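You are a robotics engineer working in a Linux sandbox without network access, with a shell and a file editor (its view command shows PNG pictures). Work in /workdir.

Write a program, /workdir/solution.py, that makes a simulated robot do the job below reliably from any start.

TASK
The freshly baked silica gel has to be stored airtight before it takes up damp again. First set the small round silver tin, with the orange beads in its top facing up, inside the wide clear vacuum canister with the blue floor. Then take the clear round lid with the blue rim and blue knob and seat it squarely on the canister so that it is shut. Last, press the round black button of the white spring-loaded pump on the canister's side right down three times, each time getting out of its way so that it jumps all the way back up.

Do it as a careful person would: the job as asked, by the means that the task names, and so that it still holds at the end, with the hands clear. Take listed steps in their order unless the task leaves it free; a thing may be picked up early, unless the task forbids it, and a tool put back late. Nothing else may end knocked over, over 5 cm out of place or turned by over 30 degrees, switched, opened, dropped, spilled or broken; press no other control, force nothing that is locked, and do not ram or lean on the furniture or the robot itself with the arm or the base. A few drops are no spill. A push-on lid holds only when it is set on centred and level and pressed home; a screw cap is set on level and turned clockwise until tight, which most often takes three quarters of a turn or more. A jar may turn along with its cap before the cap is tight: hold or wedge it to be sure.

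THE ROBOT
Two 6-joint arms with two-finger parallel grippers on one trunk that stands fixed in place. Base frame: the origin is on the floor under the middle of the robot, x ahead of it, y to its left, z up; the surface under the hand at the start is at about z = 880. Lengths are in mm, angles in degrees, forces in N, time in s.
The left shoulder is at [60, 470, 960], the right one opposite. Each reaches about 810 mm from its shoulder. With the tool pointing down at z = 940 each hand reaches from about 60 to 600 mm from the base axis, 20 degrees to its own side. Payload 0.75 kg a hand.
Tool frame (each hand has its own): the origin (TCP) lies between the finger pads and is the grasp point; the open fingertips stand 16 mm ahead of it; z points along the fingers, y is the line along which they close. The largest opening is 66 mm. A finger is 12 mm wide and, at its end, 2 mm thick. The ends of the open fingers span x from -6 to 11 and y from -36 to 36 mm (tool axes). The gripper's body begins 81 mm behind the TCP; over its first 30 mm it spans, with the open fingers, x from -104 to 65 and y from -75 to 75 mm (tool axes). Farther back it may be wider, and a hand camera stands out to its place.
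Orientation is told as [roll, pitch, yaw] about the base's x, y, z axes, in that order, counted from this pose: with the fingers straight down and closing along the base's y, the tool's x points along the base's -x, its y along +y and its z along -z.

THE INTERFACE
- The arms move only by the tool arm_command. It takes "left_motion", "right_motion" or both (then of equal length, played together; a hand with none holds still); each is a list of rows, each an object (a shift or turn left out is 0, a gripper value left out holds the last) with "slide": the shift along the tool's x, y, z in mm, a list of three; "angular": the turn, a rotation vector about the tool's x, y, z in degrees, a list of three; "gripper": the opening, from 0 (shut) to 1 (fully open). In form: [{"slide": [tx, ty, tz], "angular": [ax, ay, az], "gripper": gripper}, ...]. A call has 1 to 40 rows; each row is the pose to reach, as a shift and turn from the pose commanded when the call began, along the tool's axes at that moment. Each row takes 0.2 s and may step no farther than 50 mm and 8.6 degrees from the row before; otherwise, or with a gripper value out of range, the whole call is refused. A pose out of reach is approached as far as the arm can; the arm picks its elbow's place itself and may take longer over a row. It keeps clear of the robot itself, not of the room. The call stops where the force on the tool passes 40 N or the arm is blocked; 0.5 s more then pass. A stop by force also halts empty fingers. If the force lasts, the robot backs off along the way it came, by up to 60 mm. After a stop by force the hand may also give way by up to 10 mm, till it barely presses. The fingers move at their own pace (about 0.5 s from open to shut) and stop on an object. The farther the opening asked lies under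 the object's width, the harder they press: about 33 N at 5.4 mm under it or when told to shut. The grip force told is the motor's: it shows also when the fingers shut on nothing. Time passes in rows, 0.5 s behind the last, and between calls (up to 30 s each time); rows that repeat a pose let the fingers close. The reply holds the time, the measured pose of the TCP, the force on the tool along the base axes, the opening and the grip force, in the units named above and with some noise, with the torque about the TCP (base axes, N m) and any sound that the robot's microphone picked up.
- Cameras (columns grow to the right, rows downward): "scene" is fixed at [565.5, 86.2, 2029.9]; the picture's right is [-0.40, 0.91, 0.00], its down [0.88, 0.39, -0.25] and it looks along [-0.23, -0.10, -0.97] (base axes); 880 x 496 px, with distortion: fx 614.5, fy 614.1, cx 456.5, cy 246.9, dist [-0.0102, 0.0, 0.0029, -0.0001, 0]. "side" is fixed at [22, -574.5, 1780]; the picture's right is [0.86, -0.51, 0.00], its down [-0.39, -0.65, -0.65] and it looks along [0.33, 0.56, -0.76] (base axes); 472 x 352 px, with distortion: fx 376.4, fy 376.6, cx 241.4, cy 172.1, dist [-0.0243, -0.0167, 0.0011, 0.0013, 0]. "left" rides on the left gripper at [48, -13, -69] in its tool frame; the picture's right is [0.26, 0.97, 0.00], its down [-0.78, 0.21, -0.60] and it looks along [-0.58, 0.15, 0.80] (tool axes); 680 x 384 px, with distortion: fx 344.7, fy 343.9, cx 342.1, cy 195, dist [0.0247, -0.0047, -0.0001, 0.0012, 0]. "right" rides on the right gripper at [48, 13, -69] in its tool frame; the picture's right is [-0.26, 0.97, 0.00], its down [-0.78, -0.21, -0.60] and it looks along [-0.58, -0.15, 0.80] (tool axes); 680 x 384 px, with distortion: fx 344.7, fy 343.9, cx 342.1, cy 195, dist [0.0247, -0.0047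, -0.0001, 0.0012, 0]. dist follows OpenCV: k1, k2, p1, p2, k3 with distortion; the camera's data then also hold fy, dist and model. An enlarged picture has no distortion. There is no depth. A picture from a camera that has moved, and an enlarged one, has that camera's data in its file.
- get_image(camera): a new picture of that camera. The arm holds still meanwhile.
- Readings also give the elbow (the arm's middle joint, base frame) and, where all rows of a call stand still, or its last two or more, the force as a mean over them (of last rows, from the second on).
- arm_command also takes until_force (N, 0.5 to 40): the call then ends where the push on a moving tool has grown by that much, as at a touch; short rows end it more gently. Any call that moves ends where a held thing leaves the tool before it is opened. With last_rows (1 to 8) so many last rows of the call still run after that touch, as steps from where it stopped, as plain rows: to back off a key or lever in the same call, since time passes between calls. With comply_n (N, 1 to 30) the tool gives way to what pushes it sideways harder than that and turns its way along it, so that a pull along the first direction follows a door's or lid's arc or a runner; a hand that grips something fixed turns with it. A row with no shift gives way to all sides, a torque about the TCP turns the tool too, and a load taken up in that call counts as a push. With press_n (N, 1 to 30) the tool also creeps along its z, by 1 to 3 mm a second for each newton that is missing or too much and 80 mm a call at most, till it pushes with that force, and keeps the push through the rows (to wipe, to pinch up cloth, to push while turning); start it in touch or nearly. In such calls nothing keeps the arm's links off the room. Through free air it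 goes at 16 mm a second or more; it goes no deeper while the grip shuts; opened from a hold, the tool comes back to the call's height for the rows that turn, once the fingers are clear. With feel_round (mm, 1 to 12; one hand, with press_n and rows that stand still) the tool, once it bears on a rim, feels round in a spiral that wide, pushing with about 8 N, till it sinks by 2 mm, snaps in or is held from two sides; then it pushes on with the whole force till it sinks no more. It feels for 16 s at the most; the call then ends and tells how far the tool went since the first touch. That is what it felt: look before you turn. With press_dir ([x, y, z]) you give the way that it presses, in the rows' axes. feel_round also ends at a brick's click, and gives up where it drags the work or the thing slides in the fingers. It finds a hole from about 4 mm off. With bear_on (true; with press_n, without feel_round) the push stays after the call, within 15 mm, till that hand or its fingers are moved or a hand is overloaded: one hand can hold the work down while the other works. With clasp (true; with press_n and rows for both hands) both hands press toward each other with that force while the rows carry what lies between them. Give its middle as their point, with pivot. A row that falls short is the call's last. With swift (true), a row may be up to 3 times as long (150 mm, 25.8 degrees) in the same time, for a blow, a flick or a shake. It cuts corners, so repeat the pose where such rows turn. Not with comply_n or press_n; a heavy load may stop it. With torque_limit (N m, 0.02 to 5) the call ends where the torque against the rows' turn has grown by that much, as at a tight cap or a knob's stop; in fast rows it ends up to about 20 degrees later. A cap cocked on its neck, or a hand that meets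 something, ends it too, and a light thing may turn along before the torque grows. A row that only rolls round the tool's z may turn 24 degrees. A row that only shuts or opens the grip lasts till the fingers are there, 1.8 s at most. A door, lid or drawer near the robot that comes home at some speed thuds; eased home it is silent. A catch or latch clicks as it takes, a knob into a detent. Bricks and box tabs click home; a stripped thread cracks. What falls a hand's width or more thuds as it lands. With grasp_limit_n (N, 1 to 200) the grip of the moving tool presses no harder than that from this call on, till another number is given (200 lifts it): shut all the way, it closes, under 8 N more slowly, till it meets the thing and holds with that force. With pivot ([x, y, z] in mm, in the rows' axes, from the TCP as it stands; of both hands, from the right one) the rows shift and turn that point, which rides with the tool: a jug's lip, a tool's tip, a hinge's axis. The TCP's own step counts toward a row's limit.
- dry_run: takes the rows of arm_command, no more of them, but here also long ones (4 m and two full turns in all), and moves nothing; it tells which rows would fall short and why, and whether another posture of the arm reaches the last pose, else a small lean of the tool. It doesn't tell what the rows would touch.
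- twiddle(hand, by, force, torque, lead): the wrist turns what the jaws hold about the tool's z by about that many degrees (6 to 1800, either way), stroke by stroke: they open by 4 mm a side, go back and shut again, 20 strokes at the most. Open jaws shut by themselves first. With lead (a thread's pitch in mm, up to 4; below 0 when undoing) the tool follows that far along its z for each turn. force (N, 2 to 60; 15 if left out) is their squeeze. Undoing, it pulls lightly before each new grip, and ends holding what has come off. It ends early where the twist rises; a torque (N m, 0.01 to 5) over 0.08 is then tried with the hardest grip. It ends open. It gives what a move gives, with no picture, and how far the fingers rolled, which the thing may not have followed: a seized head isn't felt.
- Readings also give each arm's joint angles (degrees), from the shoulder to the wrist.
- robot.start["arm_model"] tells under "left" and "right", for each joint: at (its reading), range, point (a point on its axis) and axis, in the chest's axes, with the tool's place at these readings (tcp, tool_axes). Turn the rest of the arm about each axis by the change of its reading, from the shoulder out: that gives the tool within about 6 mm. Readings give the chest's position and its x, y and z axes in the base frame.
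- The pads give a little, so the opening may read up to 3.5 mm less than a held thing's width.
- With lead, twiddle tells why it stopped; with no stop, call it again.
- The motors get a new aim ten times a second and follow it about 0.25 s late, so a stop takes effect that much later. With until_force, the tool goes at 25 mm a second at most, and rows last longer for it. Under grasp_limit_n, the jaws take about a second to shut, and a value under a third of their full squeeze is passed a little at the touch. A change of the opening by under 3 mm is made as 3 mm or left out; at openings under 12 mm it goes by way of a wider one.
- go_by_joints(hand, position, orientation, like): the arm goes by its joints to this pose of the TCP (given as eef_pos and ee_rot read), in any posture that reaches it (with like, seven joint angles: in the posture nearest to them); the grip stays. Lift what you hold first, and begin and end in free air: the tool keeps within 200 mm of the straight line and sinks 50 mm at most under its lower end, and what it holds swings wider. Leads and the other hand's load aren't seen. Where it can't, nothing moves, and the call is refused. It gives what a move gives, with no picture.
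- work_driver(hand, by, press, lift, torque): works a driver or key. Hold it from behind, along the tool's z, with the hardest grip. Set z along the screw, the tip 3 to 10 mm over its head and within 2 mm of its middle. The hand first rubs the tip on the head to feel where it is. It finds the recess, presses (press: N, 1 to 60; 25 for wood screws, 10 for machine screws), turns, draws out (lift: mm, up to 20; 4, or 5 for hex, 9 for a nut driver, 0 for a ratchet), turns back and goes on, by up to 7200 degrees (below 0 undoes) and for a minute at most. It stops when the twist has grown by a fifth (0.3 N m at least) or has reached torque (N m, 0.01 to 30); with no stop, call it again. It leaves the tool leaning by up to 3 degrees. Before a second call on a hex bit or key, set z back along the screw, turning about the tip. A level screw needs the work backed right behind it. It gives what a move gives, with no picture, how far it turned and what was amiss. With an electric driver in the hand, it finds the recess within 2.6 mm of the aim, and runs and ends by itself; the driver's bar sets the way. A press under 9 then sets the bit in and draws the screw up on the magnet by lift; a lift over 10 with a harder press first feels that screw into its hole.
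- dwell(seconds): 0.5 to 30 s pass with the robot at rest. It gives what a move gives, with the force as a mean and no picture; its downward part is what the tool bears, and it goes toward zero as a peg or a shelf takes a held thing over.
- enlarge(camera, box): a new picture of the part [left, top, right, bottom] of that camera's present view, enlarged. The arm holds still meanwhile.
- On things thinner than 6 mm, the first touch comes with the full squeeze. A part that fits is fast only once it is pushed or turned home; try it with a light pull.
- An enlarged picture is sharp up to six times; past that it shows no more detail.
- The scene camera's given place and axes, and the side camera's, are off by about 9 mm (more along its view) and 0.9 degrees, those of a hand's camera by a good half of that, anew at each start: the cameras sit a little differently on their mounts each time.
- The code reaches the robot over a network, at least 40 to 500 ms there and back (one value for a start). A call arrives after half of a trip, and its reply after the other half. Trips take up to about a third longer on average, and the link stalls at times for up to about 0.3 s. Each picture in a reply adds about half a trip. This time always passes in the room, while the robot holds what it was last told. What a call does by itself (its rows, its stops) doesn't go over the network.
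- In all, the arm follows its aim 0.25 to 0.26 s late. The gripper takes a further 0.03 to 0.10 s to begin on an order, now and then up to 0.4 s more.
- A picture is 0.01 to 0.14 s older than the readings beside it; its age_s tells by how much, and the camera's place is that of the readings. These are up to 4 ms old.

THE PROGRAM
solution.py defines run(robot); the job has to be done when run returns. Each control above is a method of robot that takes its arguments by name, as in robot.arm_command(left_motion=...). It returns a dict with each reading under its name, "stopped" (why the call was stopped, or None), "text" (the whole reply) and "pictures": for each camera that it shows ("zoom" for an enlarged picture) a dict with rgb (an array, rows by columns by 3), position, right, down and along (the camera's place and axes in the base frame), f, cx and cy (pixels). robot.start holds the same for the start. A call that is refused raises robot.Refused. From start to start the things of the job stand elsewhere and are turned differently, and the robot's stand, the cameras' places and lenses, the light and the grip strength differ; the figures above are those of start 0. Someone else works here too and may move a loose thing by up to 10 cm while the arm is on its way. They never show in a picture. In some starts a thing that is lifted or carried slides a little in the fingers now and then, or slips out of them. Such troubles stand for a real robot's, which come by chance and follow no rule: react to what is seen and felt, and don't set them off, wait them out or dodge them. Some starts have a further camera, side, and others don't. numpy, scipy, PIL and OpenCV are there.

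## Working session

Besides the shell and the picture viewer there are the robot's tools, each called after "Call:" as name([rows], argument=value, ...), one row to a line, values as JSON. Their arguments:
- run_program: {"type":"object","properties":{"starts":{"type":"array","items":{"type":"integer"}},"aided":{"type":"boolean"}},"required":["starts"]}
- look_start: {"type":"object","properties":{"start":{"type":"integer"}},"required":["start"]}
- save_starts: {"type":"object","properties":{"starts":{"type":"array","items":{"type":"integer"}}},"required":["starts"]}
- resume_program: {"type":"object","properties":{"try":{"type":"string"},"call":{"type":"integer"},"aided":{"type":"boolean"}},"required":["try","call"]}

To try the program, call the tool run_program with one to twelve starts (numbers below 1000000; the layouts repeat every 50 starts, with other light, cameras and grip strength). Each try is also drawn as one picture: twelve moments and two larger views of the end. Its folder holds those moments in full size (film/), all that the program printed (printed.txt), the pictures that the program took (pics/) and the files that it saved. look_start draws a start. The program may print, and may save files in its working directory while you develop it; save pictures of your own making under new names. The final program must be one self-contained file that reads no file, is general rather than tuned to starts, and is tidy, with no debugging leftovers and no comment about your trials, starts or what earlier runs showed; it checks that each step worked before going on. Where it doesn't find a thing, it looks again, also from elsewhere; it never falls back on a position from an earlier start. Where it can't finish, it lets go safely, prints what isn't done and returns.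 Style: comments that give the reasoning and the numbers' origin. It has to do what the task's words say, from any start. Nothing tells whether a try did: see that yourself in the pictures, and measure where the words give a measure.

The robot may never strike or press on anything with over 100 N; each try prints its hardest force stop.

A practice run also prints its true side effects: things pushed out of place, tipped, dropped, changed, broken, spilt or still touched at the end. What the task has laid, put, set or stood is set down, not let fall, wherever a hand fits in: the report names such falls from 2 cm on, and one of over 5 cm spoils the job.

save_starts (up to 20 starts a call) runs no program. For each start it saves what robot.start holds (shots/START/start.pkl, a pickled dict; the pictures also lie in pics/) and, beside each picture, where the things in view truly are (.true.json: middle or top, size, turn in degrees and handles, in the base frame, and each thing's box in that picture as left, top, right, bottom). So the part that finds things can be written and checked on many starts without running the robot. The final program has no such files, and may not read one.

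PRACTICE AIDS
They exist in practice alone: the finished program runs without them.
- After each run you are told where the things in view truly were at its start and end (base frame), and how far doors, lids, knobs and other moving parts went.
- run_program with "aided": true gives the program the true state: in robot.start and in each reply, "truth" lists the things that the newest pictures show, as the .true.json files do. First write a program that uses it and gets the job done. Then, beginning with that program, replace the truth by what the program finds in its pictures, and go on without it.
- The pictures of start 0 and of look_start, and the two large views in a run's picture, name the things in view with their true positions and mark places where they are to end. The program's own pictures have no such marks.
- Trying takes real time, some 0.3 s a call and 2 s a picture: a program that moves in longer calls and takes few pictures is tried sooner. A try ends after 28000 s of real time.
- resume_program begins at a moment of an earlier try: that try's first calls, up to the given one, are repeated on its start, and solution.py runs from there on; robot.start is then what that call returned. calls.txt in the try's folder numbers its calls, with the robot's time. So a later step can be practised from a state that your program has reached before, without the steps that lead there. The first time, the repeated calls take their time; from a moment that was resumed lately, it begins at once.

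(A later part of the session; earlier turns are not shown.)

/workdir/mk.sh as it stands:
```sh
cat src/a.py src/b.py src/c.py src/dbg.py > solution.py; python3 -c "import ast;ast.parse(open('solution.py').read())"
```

```bash
cd /workdir && sh mk.sh && wc -l src/*.py && cat src/a.py
```

```text
  298 src/a.py
  312 src/b.py
  421 src/c.py
   41 src/dbg.py
    9 src/exphead.py
 1081 total
"""Put the silica gel tin into the vacuum canister, seat the lid and work the pump three times.

The scene camera finds the things, but only to 3 cm, and the arms' readings are off by up to 1 cm. So every grasp
and the pump are homed in on with the hand's own camera, and the lid is centred by measuring it and the canister in
one picture, where the camera's error cancels. The right hand takes the tin and the pump, the left hand the lid.
Lengths are in mm, angles in degrees, poses are 4 x 4 matrices.
"""
from collections import namedtuple
from itertools import chain, product

import cv2
import numpy as np
from scipy.spatial.transform import Rotation

inv, norm = np.linalg.inv, np.linalg.norm
UP = np.array([0.0, 0.0, 1.0])
TABLE = 880.0


class Trouble(Exception):
    """Something is not as expected; the step is begun again with a fresh look."""


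# ---------------------------------------------------------------------------------------------------- poses

def turn(degrees):
    return Rotation.from_rotvec(degrees, degrees=True).as_matrix()


def rotvec(R):
    return Rotation.from_matrix(R).as_rotvec(degrees=True)


def pose(p, R=np.eye(3)):
    T = np.eye(4)
    T[:3, :3], T[:3, 3] = R, p
    return T


def apply(T, points):
    return np.asarray(points, float) @ T[:3, :3].T + T[:3, 3]


def shifted(T, by):
    return pose(T[:3, 3] + by, T[:3, :3])


def nudge(T, by):
    """T shifted by by[:3] and turned about its own origin by by[3:], in base axes."""
    return pose(T[:3, 3] + by[:3], turn(by[3:]) @ T[:3, :3])


def between(A, B):
    """The nudge that takes pose A to pose B."""
    return np.r_[B[:3, 3] - A[:3, 3], rotvec(B[:3, :3] @ A[:3, :3].T)]


def flattened(T):
    """T without its height and tilt."""
    return pose(T[:3, 3] * [1, 1, 0], turn(rotvec(T[:3, :3]) * UP))


def heading(azimuth):
    return turn(azimuth * UP)[:, 0]


def circle(n):
    a = np.arange(n) * 2 * np.pi / n
    return np.stack([np.cos(a), np.sin(a), 0 * a], axis=1)


# ---------------------------------------------------------------------------------------------------- the things

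# A drum is an upright cylinder on a thing: its radius (below 0 for a hole), bottom, top and axis in the thing's
# frame, whose origin is under its middle; how many points are taken round it; and the picture map that falls at its
# outline, by how much at least and from what value at least. The sizes are the things' own, measured in enlarged
# pictures from several sides.
Drum = namedtuple('Drum', 'r z0 z1 at n map fall least')
FLOOR, RIM, STROKE = 6, 85, 45  # the canister's floor and rim over its foot, and the pump's travel
TIN_TOP = Drum(32.7, 18.5, 18.5, (0, 0), 72, 'blue', 0.025, -1)  # its side mirrors the bench and shows no edge
RING = Drum(126, 0, 6.8, (0, 0), 120, 'blue', 0.04, 0.15)
KNOB = Drum(19.2, 26.6, 37, (0, 0), 36, 'blue', 0.04, -1)
WALL = Drum(125.4, 0, RIM, (0, 0), 120, 'blue', 0.012, -1)  # clear, but it takes some of the wood's yellow
PLATE = Drum(125, 0, FLOOR, (0, 0), 60, 'blue', 0.04, 0.1)
BUTTON = Drum(18.7, 136.7, 147, (-50, -150), 36, 'dark', 0.06, -1)
VALVE = Drum(11, 42, 46, (55, -150), 24, 'red', 0.1, -1)
TIN = [TIN_TOP, TIN_TOP._replace(map='red', fall=0.06)]  # grey before wood, and grey before the blue parts
RING_EDGES = [RING, RING._replace(r=-117.4, z0=RING.z1)]
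LID, PUMP, CANISTER = [*RING_EDGES, KNOB], [BUTTON, VALVE], [WALL, PLATE, BUTTON, VALVE]
BUTTON_ALONE = [BUTTON._replace(at=(0, 0), z0=BUTTON.z0 - BUTTON.z1, z1=0)]  # origin in the middle of its top


# ---------------------------------------------------------------------------------------------------- seeing

class View:
    """One picture, free of distortion, with its camera's pose T and the maps that things are found in."""

    def __init__(self, picture):
        rgb, self.f, self.c = picture['rgb'], picture['f'], np.array([picture['cx'], picture['cy']])
        if 'dist' in picture:
            given, wanted = (np.array([[self.f, 0, self.c[0]], [0, fy, self.c[1]], [0, 0, 1]])
                             for fy in (picture['fy'], self.f))
            grid = cv2.initUndistortRectifyMap(given, np.array(picture['dist'], float), None, wanted,
                                               rgb.shape[1::-1], cv2.CV_32FC1)
            rgb = cv2.remap(rgb, *grid, cv2.INTER_CUBIC, borderMode=cv2.BORDER_REPLICATE)
        self.rgb = rgb  # DEBUG
        self.size = np.array(rgb.shape[1::-1])
        axes = np.array([picture['right'], picture['down'], picture['along']]).T
        self.T = pose(picture['position'], Rotation.from_matrix(axes).as_matrix())
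        r, g, b = cv2.split(cv2.GaussianBlur(rgb.astype(np.float32), (0, 0), 0.7))
        # As a ratio, 'blue' hardly depends on the light: -0.2 on wood, 0 on grey, 0.35 on the blue parts.
        blue, dark = (b - r) / (b + r + 60), 1 - np.maximum(np.maximum(r, g), b) / 255
        self.maps = {'blue': blue, 'red': -blue, 'dark': dark, 'robot': np.float32((dark > 0.75) & (blue < 0.1))}

    def project(self, points):
        q = apply(inv(self.T), points)
        return self.c + self.f * q[..., :2] / np.maximum(q[..., 2:], 1)

    def pixels_per_mm(self, point):
        return self.f / norm(point - self.T[:3, 3])

    def sample(self, name, uv):
        """The map's values at pixels uv (rows x columns x 2); NaN outside the picture."""
        uv = uv.astype(np.float32)
        return cv2.remap(self.maps[name], uv[..., 0], uv[..., 1], cv2.INTER_LINEAR,
                         borderMode=cv2.BORDER_CONSTANT, borderValue=np.nan)

    def rings(self, name, spots, radius, height, n=24, R=np.eye(3)):
        """The map on a ring over each spot, level unless R gives its axes there."""
        ring = (radius * circle(n) + height * UP) @ np.swapaxes(R, -1, -2)
        return self.sample(name, self.project(spots[:, None] + ring))

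    def edge(self, name, uv, out, reach):
        """Where the map falls most steeply within reach pixels of uv along out, and by how much."""
        t = np.arange(-reach - 1.5, reach + 1.6, 0.5)
        values = self.sample(name, uv[:, None] + t[:, None] * out[:, None])
        fall = np.nan_to_num(values[:, :-4] - values[:, 4:], nan=-9)
        k, i = fall[:, 1:-1].argmax(1) + 1, np.arange(len(uv))
        a, b, c = fall[i, k - 1], fall[i, k], fall[i, k + 1]
        peak = (b >= a) & (b >= c) & (np.minimum(a, c) > -9)
        offset = t[k + 2] + peak * 0.25 * (a - c) / np.minimum(a - 2 * b + c, -1e-6)  # top of the parabola
        return uv + offset[:, None] * out, np.where(peak, b, 0)


def outline(view, T, drum):
    """The drum's silhouette in the view: its points in the thing's frame, their pixels and outward normals."""
    eye, out = apply(inv(T), view.T[:3, 3]), circle(drum.n)
    points = drum.r * out + [*drum.at, 0]
    points[:, 2] = np.where(((eye - points) * out).sum(1) > 0, drum.z0, drum.z1)  # the near side ends at its foot
    uv = view.project(apply(T, points))
    normal = (view.project(apply(T, points + np.cross(UP, out))) - uv)[:, ::-1] * [-1, 1]
    return points, uv, normal / (norm(normal, axis=1)[:, None] + 1e-9)


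def refine(misses, x, sigma, scale):
    """Gauss-Newton on misses(x), in pixels, that hardly heeds those beyond scale; sigma ties x to zero."""
    for _ in range(5):
        r = misses(x)
        J = np.stack([(misses(x + d) - r) / 0.01 for d in 0.01 * np.eye(len(x))], axis=1)
        w = 1 / (1 + (r / scale) ** 2) ** 2 / max(scale, 1) ** 2
        x = x - np.linalg.solve(J.T @ (J * w[:, None]) + np.diag(sigma ** -2.0), J.T @ (w * r) + x / sigma ** 2)
    return x


def fit(view, drums, guess, level, height, tilt, yaw=1.0, reach=8.0):
    """Lay a thing's outlines on the edges that lie within reach mm of them. level, height, tilt and yaw tell how
    unsure the guess is. Gives the pose and, for each drum, the share of its outline that was found."""
    x, sigma = np.zeros(6), np.array([level, level, height, tilt, tilt, yaw], float)
    for share in (1, 0.7, 0.45, 0.25, 0.12, 0.1):
        T, found = nudge(guess, x), []
        pixels = max(2.0, share * reach * view.pixels_per_mm(T[:3, 3]))
        for k, drum in enumerate(drums):
            points, uv, out = outline(view, T, drum)
            hit, fall = view.edge(drum.map, uv, out, pixels)
            good = (fall > drum.fall) & (view.sample(drum.map, (hit - 2 * out)[None])[0] > drum.least)
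            if drum.map != 'dark':
                good &= view.sample('robot', np.stack([hit - 3 * out, hit + 3 * out])).max(0) < 0.5
            found.append((np.full(good.sum(), k), points[good], hit[good], out[good]))
        owner, points, hit, out = map(np.concatenate, zip(*found))

        def misses(x):
            return ((view.project(apply(nudge(guess, x), points)) - hit) * out).sum(1)

        x = refine(misses, x, sigma, pixels / 2)
    close = owner[np.abs(misses(x)) < 1.2]
    T, shares = nudge(guess, x), np.bincount(close, minlength=len(drums)) / [drum.n for drum in drums]
    show(view, T, drums, shares)  # DEBUG
    return T, shares


def share_of(contrast, full):
    """How much of each ring shows a contrast, from 0 to 1; what lies outside the picture counts a little."""
    return np.nan_to_num(np.clip(contrast / full, 0, 1), nan=0.2).mean(1)


def tin_score(view, spots):
    """A bright grey ring with orange in it and another colour round it; gears are black and pulleys plain there."""
    ring = view.rings('blue', spots, 27.5, 19, 16)
    grey = np.clip(1.5 - np.abs(ring) / 0.1, 0, 1) * (view.rings('dark', spots, 27.5, 19, 16) < 0.7)
    beads = sum(view.rings('blue', spots, r, 21, 16) for r in (4, 9, 14)) / 3
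    around = view.rings('blue', spots, 39, 19, 16)
    return share_of(grey * (ring - beads), 0.06) * share_of(np.abs(ring - around), 0.06)


def resting(spots, canister):
    """Place and axes of a lid that has come to lie with its middle over each spot: level on the bench or on the
    rim, or leaning with one edge on the bench and its underside on the rim (with its other edge on the wall, if
    it is too far off for that)."""
    away = (spots - canister[:3, 3]) * [1, 1, 0]
    apart = norm(away, axis=1) + 1e-6
    gap, slope = apart - WALL.r, 0.5
    for _ in range(5):
        slope = np.arctan2(RIM, np.abs(gap) + RING.r * np.cos(slope))
    slope = np.minimum(slope, np.arccos(np.clip(gap / RING.r, 0, 1))) * (gap > 0)
    height = np.where(gap > 0, RING.r * np.sin(slope), RIM)
    return spots + np.outer(height, UP), turn(np.cross(UP, away) * (np.degrees(slope) / apart)[:, None])


def lid_score(view, spots, R):
    """A thin blue ring with a blue knob over its middle."""
    ring, inside, outside = (view.rings('blue', spots, r, 5, 40, R) for r in (121.5, 108, 135))
    knob = view.rings('blue', spots, 10, KNOB.z1, 8, R)
    return share_of(ring - np.maximum(inside, outside), 0.15) * (0.7 + 0.3 * share_of(knob, 0.1))


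def valve_score(view, spots):
    """A red dot on blue: it marks the canister with its lid on or off."""
    inside, outside = (view.rings('blue', spots, r, VALVE.z1, 10) for r in (7, 16))
    return share_of(np.minimum(outside, -inside), 0.15)


def best_spot(view, score, middle, half, step):
    """The place level with middle, within half (x, y) of it, that scores best, and its score."""
    x, y = np.meshgrid(*(np.arange(-h, h + 0.1, step) for h in half))
    spots = np.stack([x.ravel(), y.ravel(), 0 * x.ravel()], axis=1) + middle
    scores = np.concatenate([score(view, part) for part in np.array_split(spots, len(spots) // 20000 + 1)])
    return spots[scores.argmax()], scores.max()


def round_the_valve(view, valve):
    """The canister's pose from the spot under its valve: the turn at which the blue block and the button show."""
    turns = turn(np.arange(-180, 180.0)[:, None] * UP)

    def at(x, y):
        return valve + turns @ [x - VALVE.at[0], y - VALVE.at[1], 0]

    inside, outside = (view.rings('dark', at(*BUTTON.at), r, BUTTON.z1, 16) for r in (13, 25))
    score = (share_of(inside - outside, 0.3) + share_of(view.rings('blue', at(10, -150), 16, 40), 0.15)
             + share_of(view.rings('blue', at(0, 0), 80, FLOOR), 0.1))
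    return pose(at(0, 0)[score.argmax()], turns[score.argmax()])


def slide_to_match(view, drums, guess, half):
    """The guess, shifted level by up to half to where its outlines have the most contrast."""
    shapes = [(drum, *outline(view, guess, drum._replace(n=24))) for drum in drums]
    pixels = 3.5 * view.pixels_per_mm(guess[:3, 3])

    def score(view, spots):
        total = 0
        for drum, points, _, out in shapes:
            uv = view.project(spots[:, None] + points @ guess[:3, :3].T)
            contrast = view.sample(drum.map, uv - pixels * out) - view.sample(drum.map, uv + pixels * out)
            total += share_of(contrast, 5 * drum.fall)
        return total

    return pose(best_spot(view, score, guess[:3, 3], (half, half), 2)[0], guess[:3, :3])


def best_of(fits):
    QUIET.append(1)  # DEBUG
    fits = list(fits)  # DEBUG
    QUIET.pop()  # DEBUG
    show(*SHOWN[id(max(fits, key=lambda found: found[1].sum())[0])])  # DEBUG
    return max(fits, key=lambda found: found[1].sum())


def search_and_fit(view, drums, guess, half):
    """For a hand's first look. Its camera may be turned by 6 degrees from the reading, and a fit that begins so far
    off may settle on the wrong edges, so the best of several beginnings is taken."""
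    eye = view.T[:3, 3]
    starts = (pose(eye, turn([x, y, 0])) @ shifted(guess, -eye) for x, y in product((-4, 0, 4), repeat=2))
    best, _ = best_of(fit(view, drums, slide_to_match(view, drums, T, half), 10, 10, 3, 3, reach=14) for T in starts)
    return fit(view, drums, best, 10, 10, 3, 3)


def follow(view, drums, guess):
    """For a hand's further looks. The reading's error changes with each move, at times by 15 mm, so the fit
    also begins where the outlines match best nearby; the lid's ring is left out of that, being mostly out of sight."""
    slid = slide_to_match(view, [drum for drum in drums if drum not in RING_EDGES], guess, 22)
    return best_of(fit(view, drums, T, 3, 3, 1, reach=5) for T in (guess, slid))


def fit_open_canister(view, guess):
    """The rim and the foot of the clear wall show as several faint circles close together. Only at the right
    distance do all outlines fit at once, so distances 3 % to either side of the guess are tried."""
    sight = guess[:3, 3] - view.T[:3, 3]
    starts = (fit(view, PUMP, shifted(guess, k * sight), 10, 0.01, 0.01, 3)[0] for k in np.linspace(-0.03, 0.03, 9))
    return best_of(fit(view, CANISTER, T, 3, 4, 0.7, 1, reach=3) for T in starts)
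```

```bash
cd /workdir && cat src/b.py
```

```text
# ---------------------------------------------------------------------------------------------------- the arms

DOWN = np.diag([-1.0, 1.0, -1.0])  # the tool's axes at roll = pitch = yaw = 0
JOINTS = [0, 1, 3, 4, 5, 6]  # of the seven that are told, the third never moves
WRIST = np.array([0.0, 0.0, -200.0])  # in the tool's axes, from the arm model
LINKS, REACH = 606.0, 597.0  # shoulder to wrist: what the links give, and what is used, for a straight elbow locks
BEND = 13  # a straight wrist locks too; this much bend leaves some when the hand is turned by its reading's error
OPEN = 66.0
TRAVEL = TABLE + 205  # a TCP this high takes the fingers, and what they hold, over the pump


def tool_axes(azimuth, tilt, roll=0):
    """Fingers pointing down but for a tilt towards azimuth, with the hand camera underneath, and closing level but
    for a roll about that direction."""
    return Rotation.from_euler('ZXY', [azimuth, roll, -tilt], degrees=True).as_matrix() @ DOWN


def finger_edges(width):
    """Points on the outline of both fingers as the hand camera sees it, and the outline's direction (tool axes).
    The corners are measured in that camera's pictures at several openings."""
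    corners = np.array([[13.87, 14.82, -14], [7.69, 2.22, 16], [7.69, -0.08, 16], [-2.06, -0.08, 16],
                        [-16.44, 3.9, -24]])
    points, directions = [], []
    for side in (1, -1):
        c = (corners + [0, width / 2, 0]) * [1, side, 1]
        for a, b, t in ((c[0], c[1], np.linspace(0.2, 0.95, 16)), (c[2], c[3], np.linspace(0.25, 0.8, 8)),
                        (c[3], c[4], np.linspace(0.05, 0.8, 16))):
            points.append(a + t[:, None] * (b - a))
            directions.append(np.tile(side * (b - a) / norm(b - a), (len(t), 1)))
    return np.concatenate(points), np.concatenate(directions)


def hand_points():
    """Points all over the open hand, in the tool's axes, from boxes (x, y, z ranges) that are mirrored in y."""
    boxes = [((-10, 14), (44, 44), (0, 0)), ((-17, 22), (55, 55), (-20, -20)), ((-26, 31), (63, 63), (-60, -40)),
             ((-22, 22), (0, 78), (-74, -74)), ((-37, 31), (0, 78), (-100, -100)),  # fingers, and their rail
             ((44, 65), (24, 24), (-90, -69)), ((65, 65), (0, 0), (-90, -69)),  # the camera underneath
             ((-118, -40), (22, 22), (-115, -95)), ((-30, 30), (30, 30), (-170, -130))]  # bracket on top, motor
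    half = np.array([p for box in boxes
                     for p in product(*(np.linspace(a, b, int(np.ceil((b - a) / 22)) + 1) for a, b in box))])
    return np.unique(np.concatenate([half, half * [1, -1, 1]]), axis=0)


HAND = hand_points()


def clearance(points, canister):
    """How far points are from the canister's wall, its pump and the blue block under the pump."""
    x, y, z = np.moveaxis(apply(inv(canister), points), -1, 0)

    def beyond(*sides):
        return np.sqrt(sum(np.maximum(side, 0) ** 2 for side in sides))

    wall = beyond(np.abs(np.hypot(x, y) - 122.7) - 2.7, z - RIM)
    pump = beyond(np.hypot(x - BUTTON.at[0], y - BUTTON.at[1]) - 20, z - BUTTON.z1)
    block = beyond(np.abs(x) - 76, np.abs(y + 150) - 24, z - VALVE.z1)
    return np.minimum(np.minimum(wall, pump), block)


class Arm:
    """One arm, moved in straight lines to poses of its own readings."""

    def __init__(self, robot, side):
        self.robot, self.side, sign = robot, side, 1 if side == 'left' else -1
        model, chest = robot.start['arm_model'][side], np.array(robot.start['chest position'])
        self.zero, self.pivots = np.array(model['at'])[JOINTS], np.array(model['point'])[JOINTS] + chest
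        self.axes = np.array(model['axis'])[JOINTS]
        self.axes /= norm(self.axes, axis=1)[:, None]
        self.tool = pose(model['tcp'] + chest, Rotation.from_matrix(np.array(model['tool_axes']).T).as_matrix())
        self.shoulder = self.pivots[1]
        self.sign, self.snapped = sign, False
        self.read(robot.start)
        self.goal = self.command = self.T
        self.lag, self.sag = np.zeros(6), np.zeros(6)
        # The hand camera in the tool's axes, as the interface gives it; calibrate corrects it.
        axes = [[0.256 * sign, -0.776, -0.577], [0.967, 0.205 * sign, 0.153 * sign], [0, -0.597, 0.803]]
        self.mount = pose([47.7, -12.7 * sign, -68.6], Rotation.from_matrix(axes).as_matrix())
        self.calibrated = False
        self.held = None  # the pose, in the tool's axes, of what the hand holds
        self.rise = 0.0  # by how much the readings are too high, as found at the last grasp

    def forward(self, q):
        """The tool's pose at joint angles q, and the Jacobian."""
        T, axes, pivots = np.eye(4), [], []
        for axis, pivot, R in zip(self.axes, self.pivots, turn(self.axes * (q - self.zero)[:, None])):
            axes.append(T[:3, :3] @ axis)
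            pivots.append(apply(T, pivot))
            T = T @ pose(pivot - R @ pivot, R)
        T = T @ self.tool
        return T, np.vstack([np.cross(axes, T[:3, 3] - pivots).T, np.transpose(axes)])

    def joints(self, goal, q):
        """The joint angles near q that bring the tool to goal; damped, since the wrist may be nearly straight."""
        weight = np.repeat([1, 200], 3)  # a turn counts by what it moves 200 mm away
        for _ in range(20):
            T, J = self.forward(q)
            error, J = weight * between(T, goal) * np.repeat([1, np.pi / 180], 3), weight[:, None] * J
            if norm(error) < 0.02:
                break
            q = q + np.clip(np.degrees(np.linalg.solve(J.T @ J + 9 * np.eye(6), J.T @ error)), -10, 10)
            q[2] = max(q[2], 10)  # the elbow stays bent the way it is
        return q

    def azimuth(self, point):
        return np.degrees(np.arctan2(point[1] - self.shoulder[1], point[0] - self.shoulder[0]))

    def pull_in(self, points, R, reach=REACH):
        """The level shift towards the shoulder that brings TCPs at these points, with axes R, within reach."""
        wrist = points + R @ WRIST - self.shoulder
        level = wrist * [1, 1, 0]
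        out = norm(level, axis=-1, keepdims=True)
        return -level / out * np.maximum(out - np.sqrt(reach ** 2 - wrist[..., 2:] ** 2), 0)

    def reachable(self, T):
        return shifted(T, self.pull_in(T[:3, 3], T[:3, :3]))

    def raised(self, T):
        return self.reachable(shifted(T, max(TRAVEL - T[2, 3], 0) * UP))

    def tilt_to_reach(self, point, least, most, reach=REACH):
        """The least outward tilt with which the TCP gets to point: a tilted hand adds to the arm's length."""
        return next((tilt for tilt in range(least, most)
                     if not self.pull_in(point, tool_axes(self.azimuth(point), tilt), reach).any()), most)

    def bend(self, points, R):
        """The angle between forearm and hand with the TCP at each point; the two links are about equally long."""
        wrist = points + R @ WRIST - self.shoulder
        out = norm(wrist[..., :2], axis=-1)
        slope = np.arctan2(wrist[..., 2], out) - np.arccos(np.minimum(norm(wrist, axis=-1) / LINKS, 1))
        return np.degrees(np.arccos(np.cos(slope) * (wrist[..., :2] @ R[:2, 2]) / out + np.sin(slope) * R[2, 2]))

    def swerve(self, T):
        """By how much the hand must be turned inward for its wrist to stay well bent on the way down to T."""
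        way = T[:3, 3] + np.outer(range(0, 160, 20), UP)
        return next((yaw for yaw in -self.sign * np.arange(0, 45, 5)
                     if self.bend(way, turn(yaw * UP) @ T[:3, :3]).min() > BEND + 4), 0)

    def carrying(self, spot):
        """The pose that has the held thing level at spot, with the fingers pointing away from the shoulder."""
        ahead, place = self.held[2, :3], spot + self.rise * UP
        yaw = self.azimuth(spot) - np.degrees(np.arctan2(ahead[1], ahead[0]))
        yaw += self.swerve(pose(place, turn(yaw * UP)) @ inv(self.held))
        return pose(place, turn(yaw * UP)) @ inv(self.held)

    def room(self, points, R, canister):
        """How far hand and forearm keep from the canister with the TCP at each point. The forearm is taken as level,
        which is its lowest, and 40 mm in radius."""
        wrist = points + R @ WRIST
        back = (self.shoulder - wrist) * [1, 1, 0]
        back /= norm(back, axis=-1, keepdims=True)
        forearm = wrist[..., None, :] + np.arange(0, 200, 30)[:, None] * back[..., None, :]
        return np.minimum(clearance(points[..., None, :] + HAND @ R.T, canister).min(-1),
                          clearance(forearm, canister).min(-1) - 40)

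    def read(self, reply):
        def told(name):
            return np.array(reply[f'{self.side}_{name}'])

        self.T = pose(told('eef_pos'), Rotation.from_euler('xyz', told('ee_rot'), degrees=True).as_matrix() @ DOWN)
        self.q = self.joints(self.T, told('joint angles')[JOINTS])
        self.width, self.force = float(told('width')), told('wrist_force')
        heard = reply.get('heard') or ''  # the lid snaps as it goes home, and pops as it comes off
        self.snapped = 'pop' not in heard and (self.snapped or 'snap' in heard)

    def slack(self, q):
        """How far friction keeps each joint behind its command; the shoulder's grows with its load, so with reach."""
        wrist = apply(self.forward(q)[0], WRIST)
        return np.array([0.15, 0.45 + 0.0014 * norm((wrist - self.shoulder)[:2]), 0.45, 0.1, 0.2, 0.1])

    def send(self, commands, width=None):
        """Play the commanded poses as rows. Tells whether they ran to their end."""
        rows = [inv(self.command) @ T for T in commands]
        rows = [{'slide': T[:3, 3].tolist(), 'angular': rotvec(T[:3, :3]).tolist()} for T in rows]
        if width is not None:
            rows[0]['gripper'] = width / OPEN
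        reply = self.robot.arm_command(**{f'{self.side}_motion': rows})
        self.read(reply)
        note(self, reply, commands[-1])  # DEBUG
        self.command, short = commands[-1], 'out of reach' in reply['text']
        if reply['stopped']:  # a stop sets the command to the reading
            self.goal = self.command = self.T
        elif short:  # the call has ended at a row that the arm couldn't take, and the command has stayed there
            self.goal, self.command = self.T, nudge(self.T, self.sag)
        if self.held is not None and self.width < 20:
            self.held = None
            raise Trouble(f'what the {self.side} hand held has slipped out')
        return not (reply['stopped'] or short)

    def aim(self, goal, step, start=None):
        """Send the tool to goal by step mm a row, each joint commanded ahead by its slack in the way it turns.
        The line begins where the tool is, or at start, so as to keep up a push."""
        if norm(apply(goal, WRIST) - self.shoulder) > REACH + 6:
            raise Trouble(f"the {self.side} hand can't reach {goal[:3, 3].round()}")
        start = self.T if start is None else start
        way, self.goal = between(start, goal), goal
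        count = int(np.clip(np.ceil(max(norm(way[:3]) / step, norm(way[3:]) / 5)), 1, 26))
        q, commands = self.joints(start, self.q), [self.command]
        for k in range(1, count + 1):
            before, q = q, self.joints(nudge(start, way * k / count), q)
            slack = self.slack(q)
            self.lag = np.clip(self.lag + (q - before) * slack / 0.04, -slack, slack)
            last = commands[-1]
            jump = between(last, nudge(self.forward(q + self.lag)[0], self.sag))
            parts = int(max(norm(jump[:3]) / 48, norm(jump[3:]) / 8)) + 1  # a row may take 50 mm and 8.6 degrees
            commands += [nudge(last, jump * (i + 1) / parts) for i in range(parts)]
        return self.send(commands[1:] + commands[-1:])

    def move(self, goal, step=25):
        """Go to goal through free air. What it falls short by is the arm's sag, and is allowed for from then on.
        A stretched arm reads its joints' friction as up to 40 N, so a single stop doesn't prove an obstacle."""
        whole = self.aim(goal, step) or self.aim(goal, step / 2)
        short = between(self.T, goal)
        if not whole or norm(short[:3]) > 30:
            raise Trouble(f'the {self.side} hand was stopped on its way')
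        self.sag = np.clip(self.sag + short, *np.outer([-1, 1], np.repeat([35, 5], 3)))

    def travel(self, goal, step=35):
        """Go to goal by way of a height that is above everything near the work."""
        if self.T[2, 3] < TRAVEL - 15:
            self.move(self.raised(self.T), 20)
        if goal[2, 3] < TRAVEL - 15:
            self.move(self.raised(goal), step)
        self.move(self.reachable(goal), min(step, 20) if goal[2, 3] < TRAVEL - 15 else step)

    def park(self):
        """Out of the scene camera's way: open and by the shoulder, or with its load over its end of the bench."""
        if self.held is not None:
            goal = self.carrying(np.array([430, 450 * self.sign, TRAVEL - 30]))
        else:
            goal = pose(self.shoulder + [230, 5 * self.sign, 200], DOWN)
            if self.width < OPEN - 3:
                self.grip(OPEN)
        if norm(between(self.T, goal)) > 30:
            self.travel(goal)

    def touch_down(self, T):
        """Set the held thing down where T should have it. The arm gives way by about 2 mm a newton, so it stands
        firmly, and softly, once the tool stays 10 mm above its aim."""
        start = self.T
        for lower in (14, 24, 34):
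            goal = shifted(T, -lower * UP)
            whole, start = self.aim(goal, 6, start), goal
            if not whole or self.T[2, 3] > T[2, 3] + 18:
                raise Trouble(f'something is in the way under the {self.side} hand')
            if self.T[2, 3] > goal[2, 3] + 10:
                return
        raise Trouble(f'the {self.side} hand finds nothing to set down on')

    def push(self, touch, travel):
        """Push straight down from the pose touch, harder step by step, and yield the depth after each; the steps
        are small near the travel that is expected. What resists holds the soft arm back, so the aim is led on by
        what the tool fell short, sideways too. It ends short of the robot's own stop at 40 N."""
        lead, depth = between(self.T, self.goal) * [0, 0, 1, 0, 0, 0], touch[2, 3] - self.T[2, 3]
        for _ in range(16):
            goal = shifted(touch, -(max(depth, 0) + np.clip(travel + 3 - depth, 7, 20)) * UP)
            if self.force[2] > 36 or not self.aim(nudge(goal, lead), 10, self.goal):
                return
            lead += between(self.T, goal)
            depth = touch[2, 3] - self.T[2, 3]
            yield depth

    def grip(self, width):
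        """The fingers take 0.5 s and may begin 0.5 s late. A stop by force halts them, so the order is repeated."""
        if not any(self.send([self.command] * 4, width) for _ in range(3)):
            raise Trouble(f"the {self.side} hand's fingers were stopped")

    def take(self, thing, width, height):
        """Shut the fingers on the thing at this pose, which is this wide and truly lies at this height."""
        self.grip(0)
        if abs(self.width - width) > 5:
            raise Trouble(f"the {self.side} hand didn't get its thing by the middle")
        self.held, self.rise = inv(self.T) @ thing, thing[2, 3] - height

    def let_go(self):
        self.aim(self.T, 10)  # ease off, so that the hand doesn't sink when it opens
        self.held = None
        self.grip(OPEN)

    def look(self):
        view = View(picture(self.robot.get_image(camera=self.side))[self.side])
        view.T = self.T @ self.mount
        return view

    def calibrate(self):
        """The camera may sit 1 cm from where it is said to; the outline of the open fingers shows where."""
        if self.calibrated:
            return
        view, (points, directions) = self.look(), finger_edges(self.width)

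        def seen(x, points=points):
            view.T = nudge(self.mount, x)
            return view.project(points)

        x = np.zeros(6)
        out = (seen(x, points + directions) - seen(x))[:, ::-1] * [-1, 1]
        out /= norm(out, axis=1)[:, None]
        shifts = np.mgrid[-15:16:1.5, -12:13:1.5, -15:16:3].reshape(3, -1).T
        uv = seen(x, points - shifts[:, None])
        contrast = view.sample('dark', uv - 4 * out) - view.sample('dark', uv + 4 * out)
        x[:3] = shifts[np.nansum(contrast, axis=1).argmax()]
        for reach in (8, 5, 3, 2):
            hit, fall = view.edge('dark', seen(x), out, reach)

            def misses(x):
                return ((seen(x) - hit) * out).sum(1)[fall > 0.08]

            x = refine(misses, x, np.repeat([10.0, 1.0], 3), reach / 3)
        log(self.side, 'mount', x, np.sum(np.abs(misses(x)) < 1) / len(points))  # DEBUG
        if np.sum(np.abs(misses(x)) < 1) > 0.6 * len(points):
            self.mount, self.calibrated = nudge(self.mount, x), True
```

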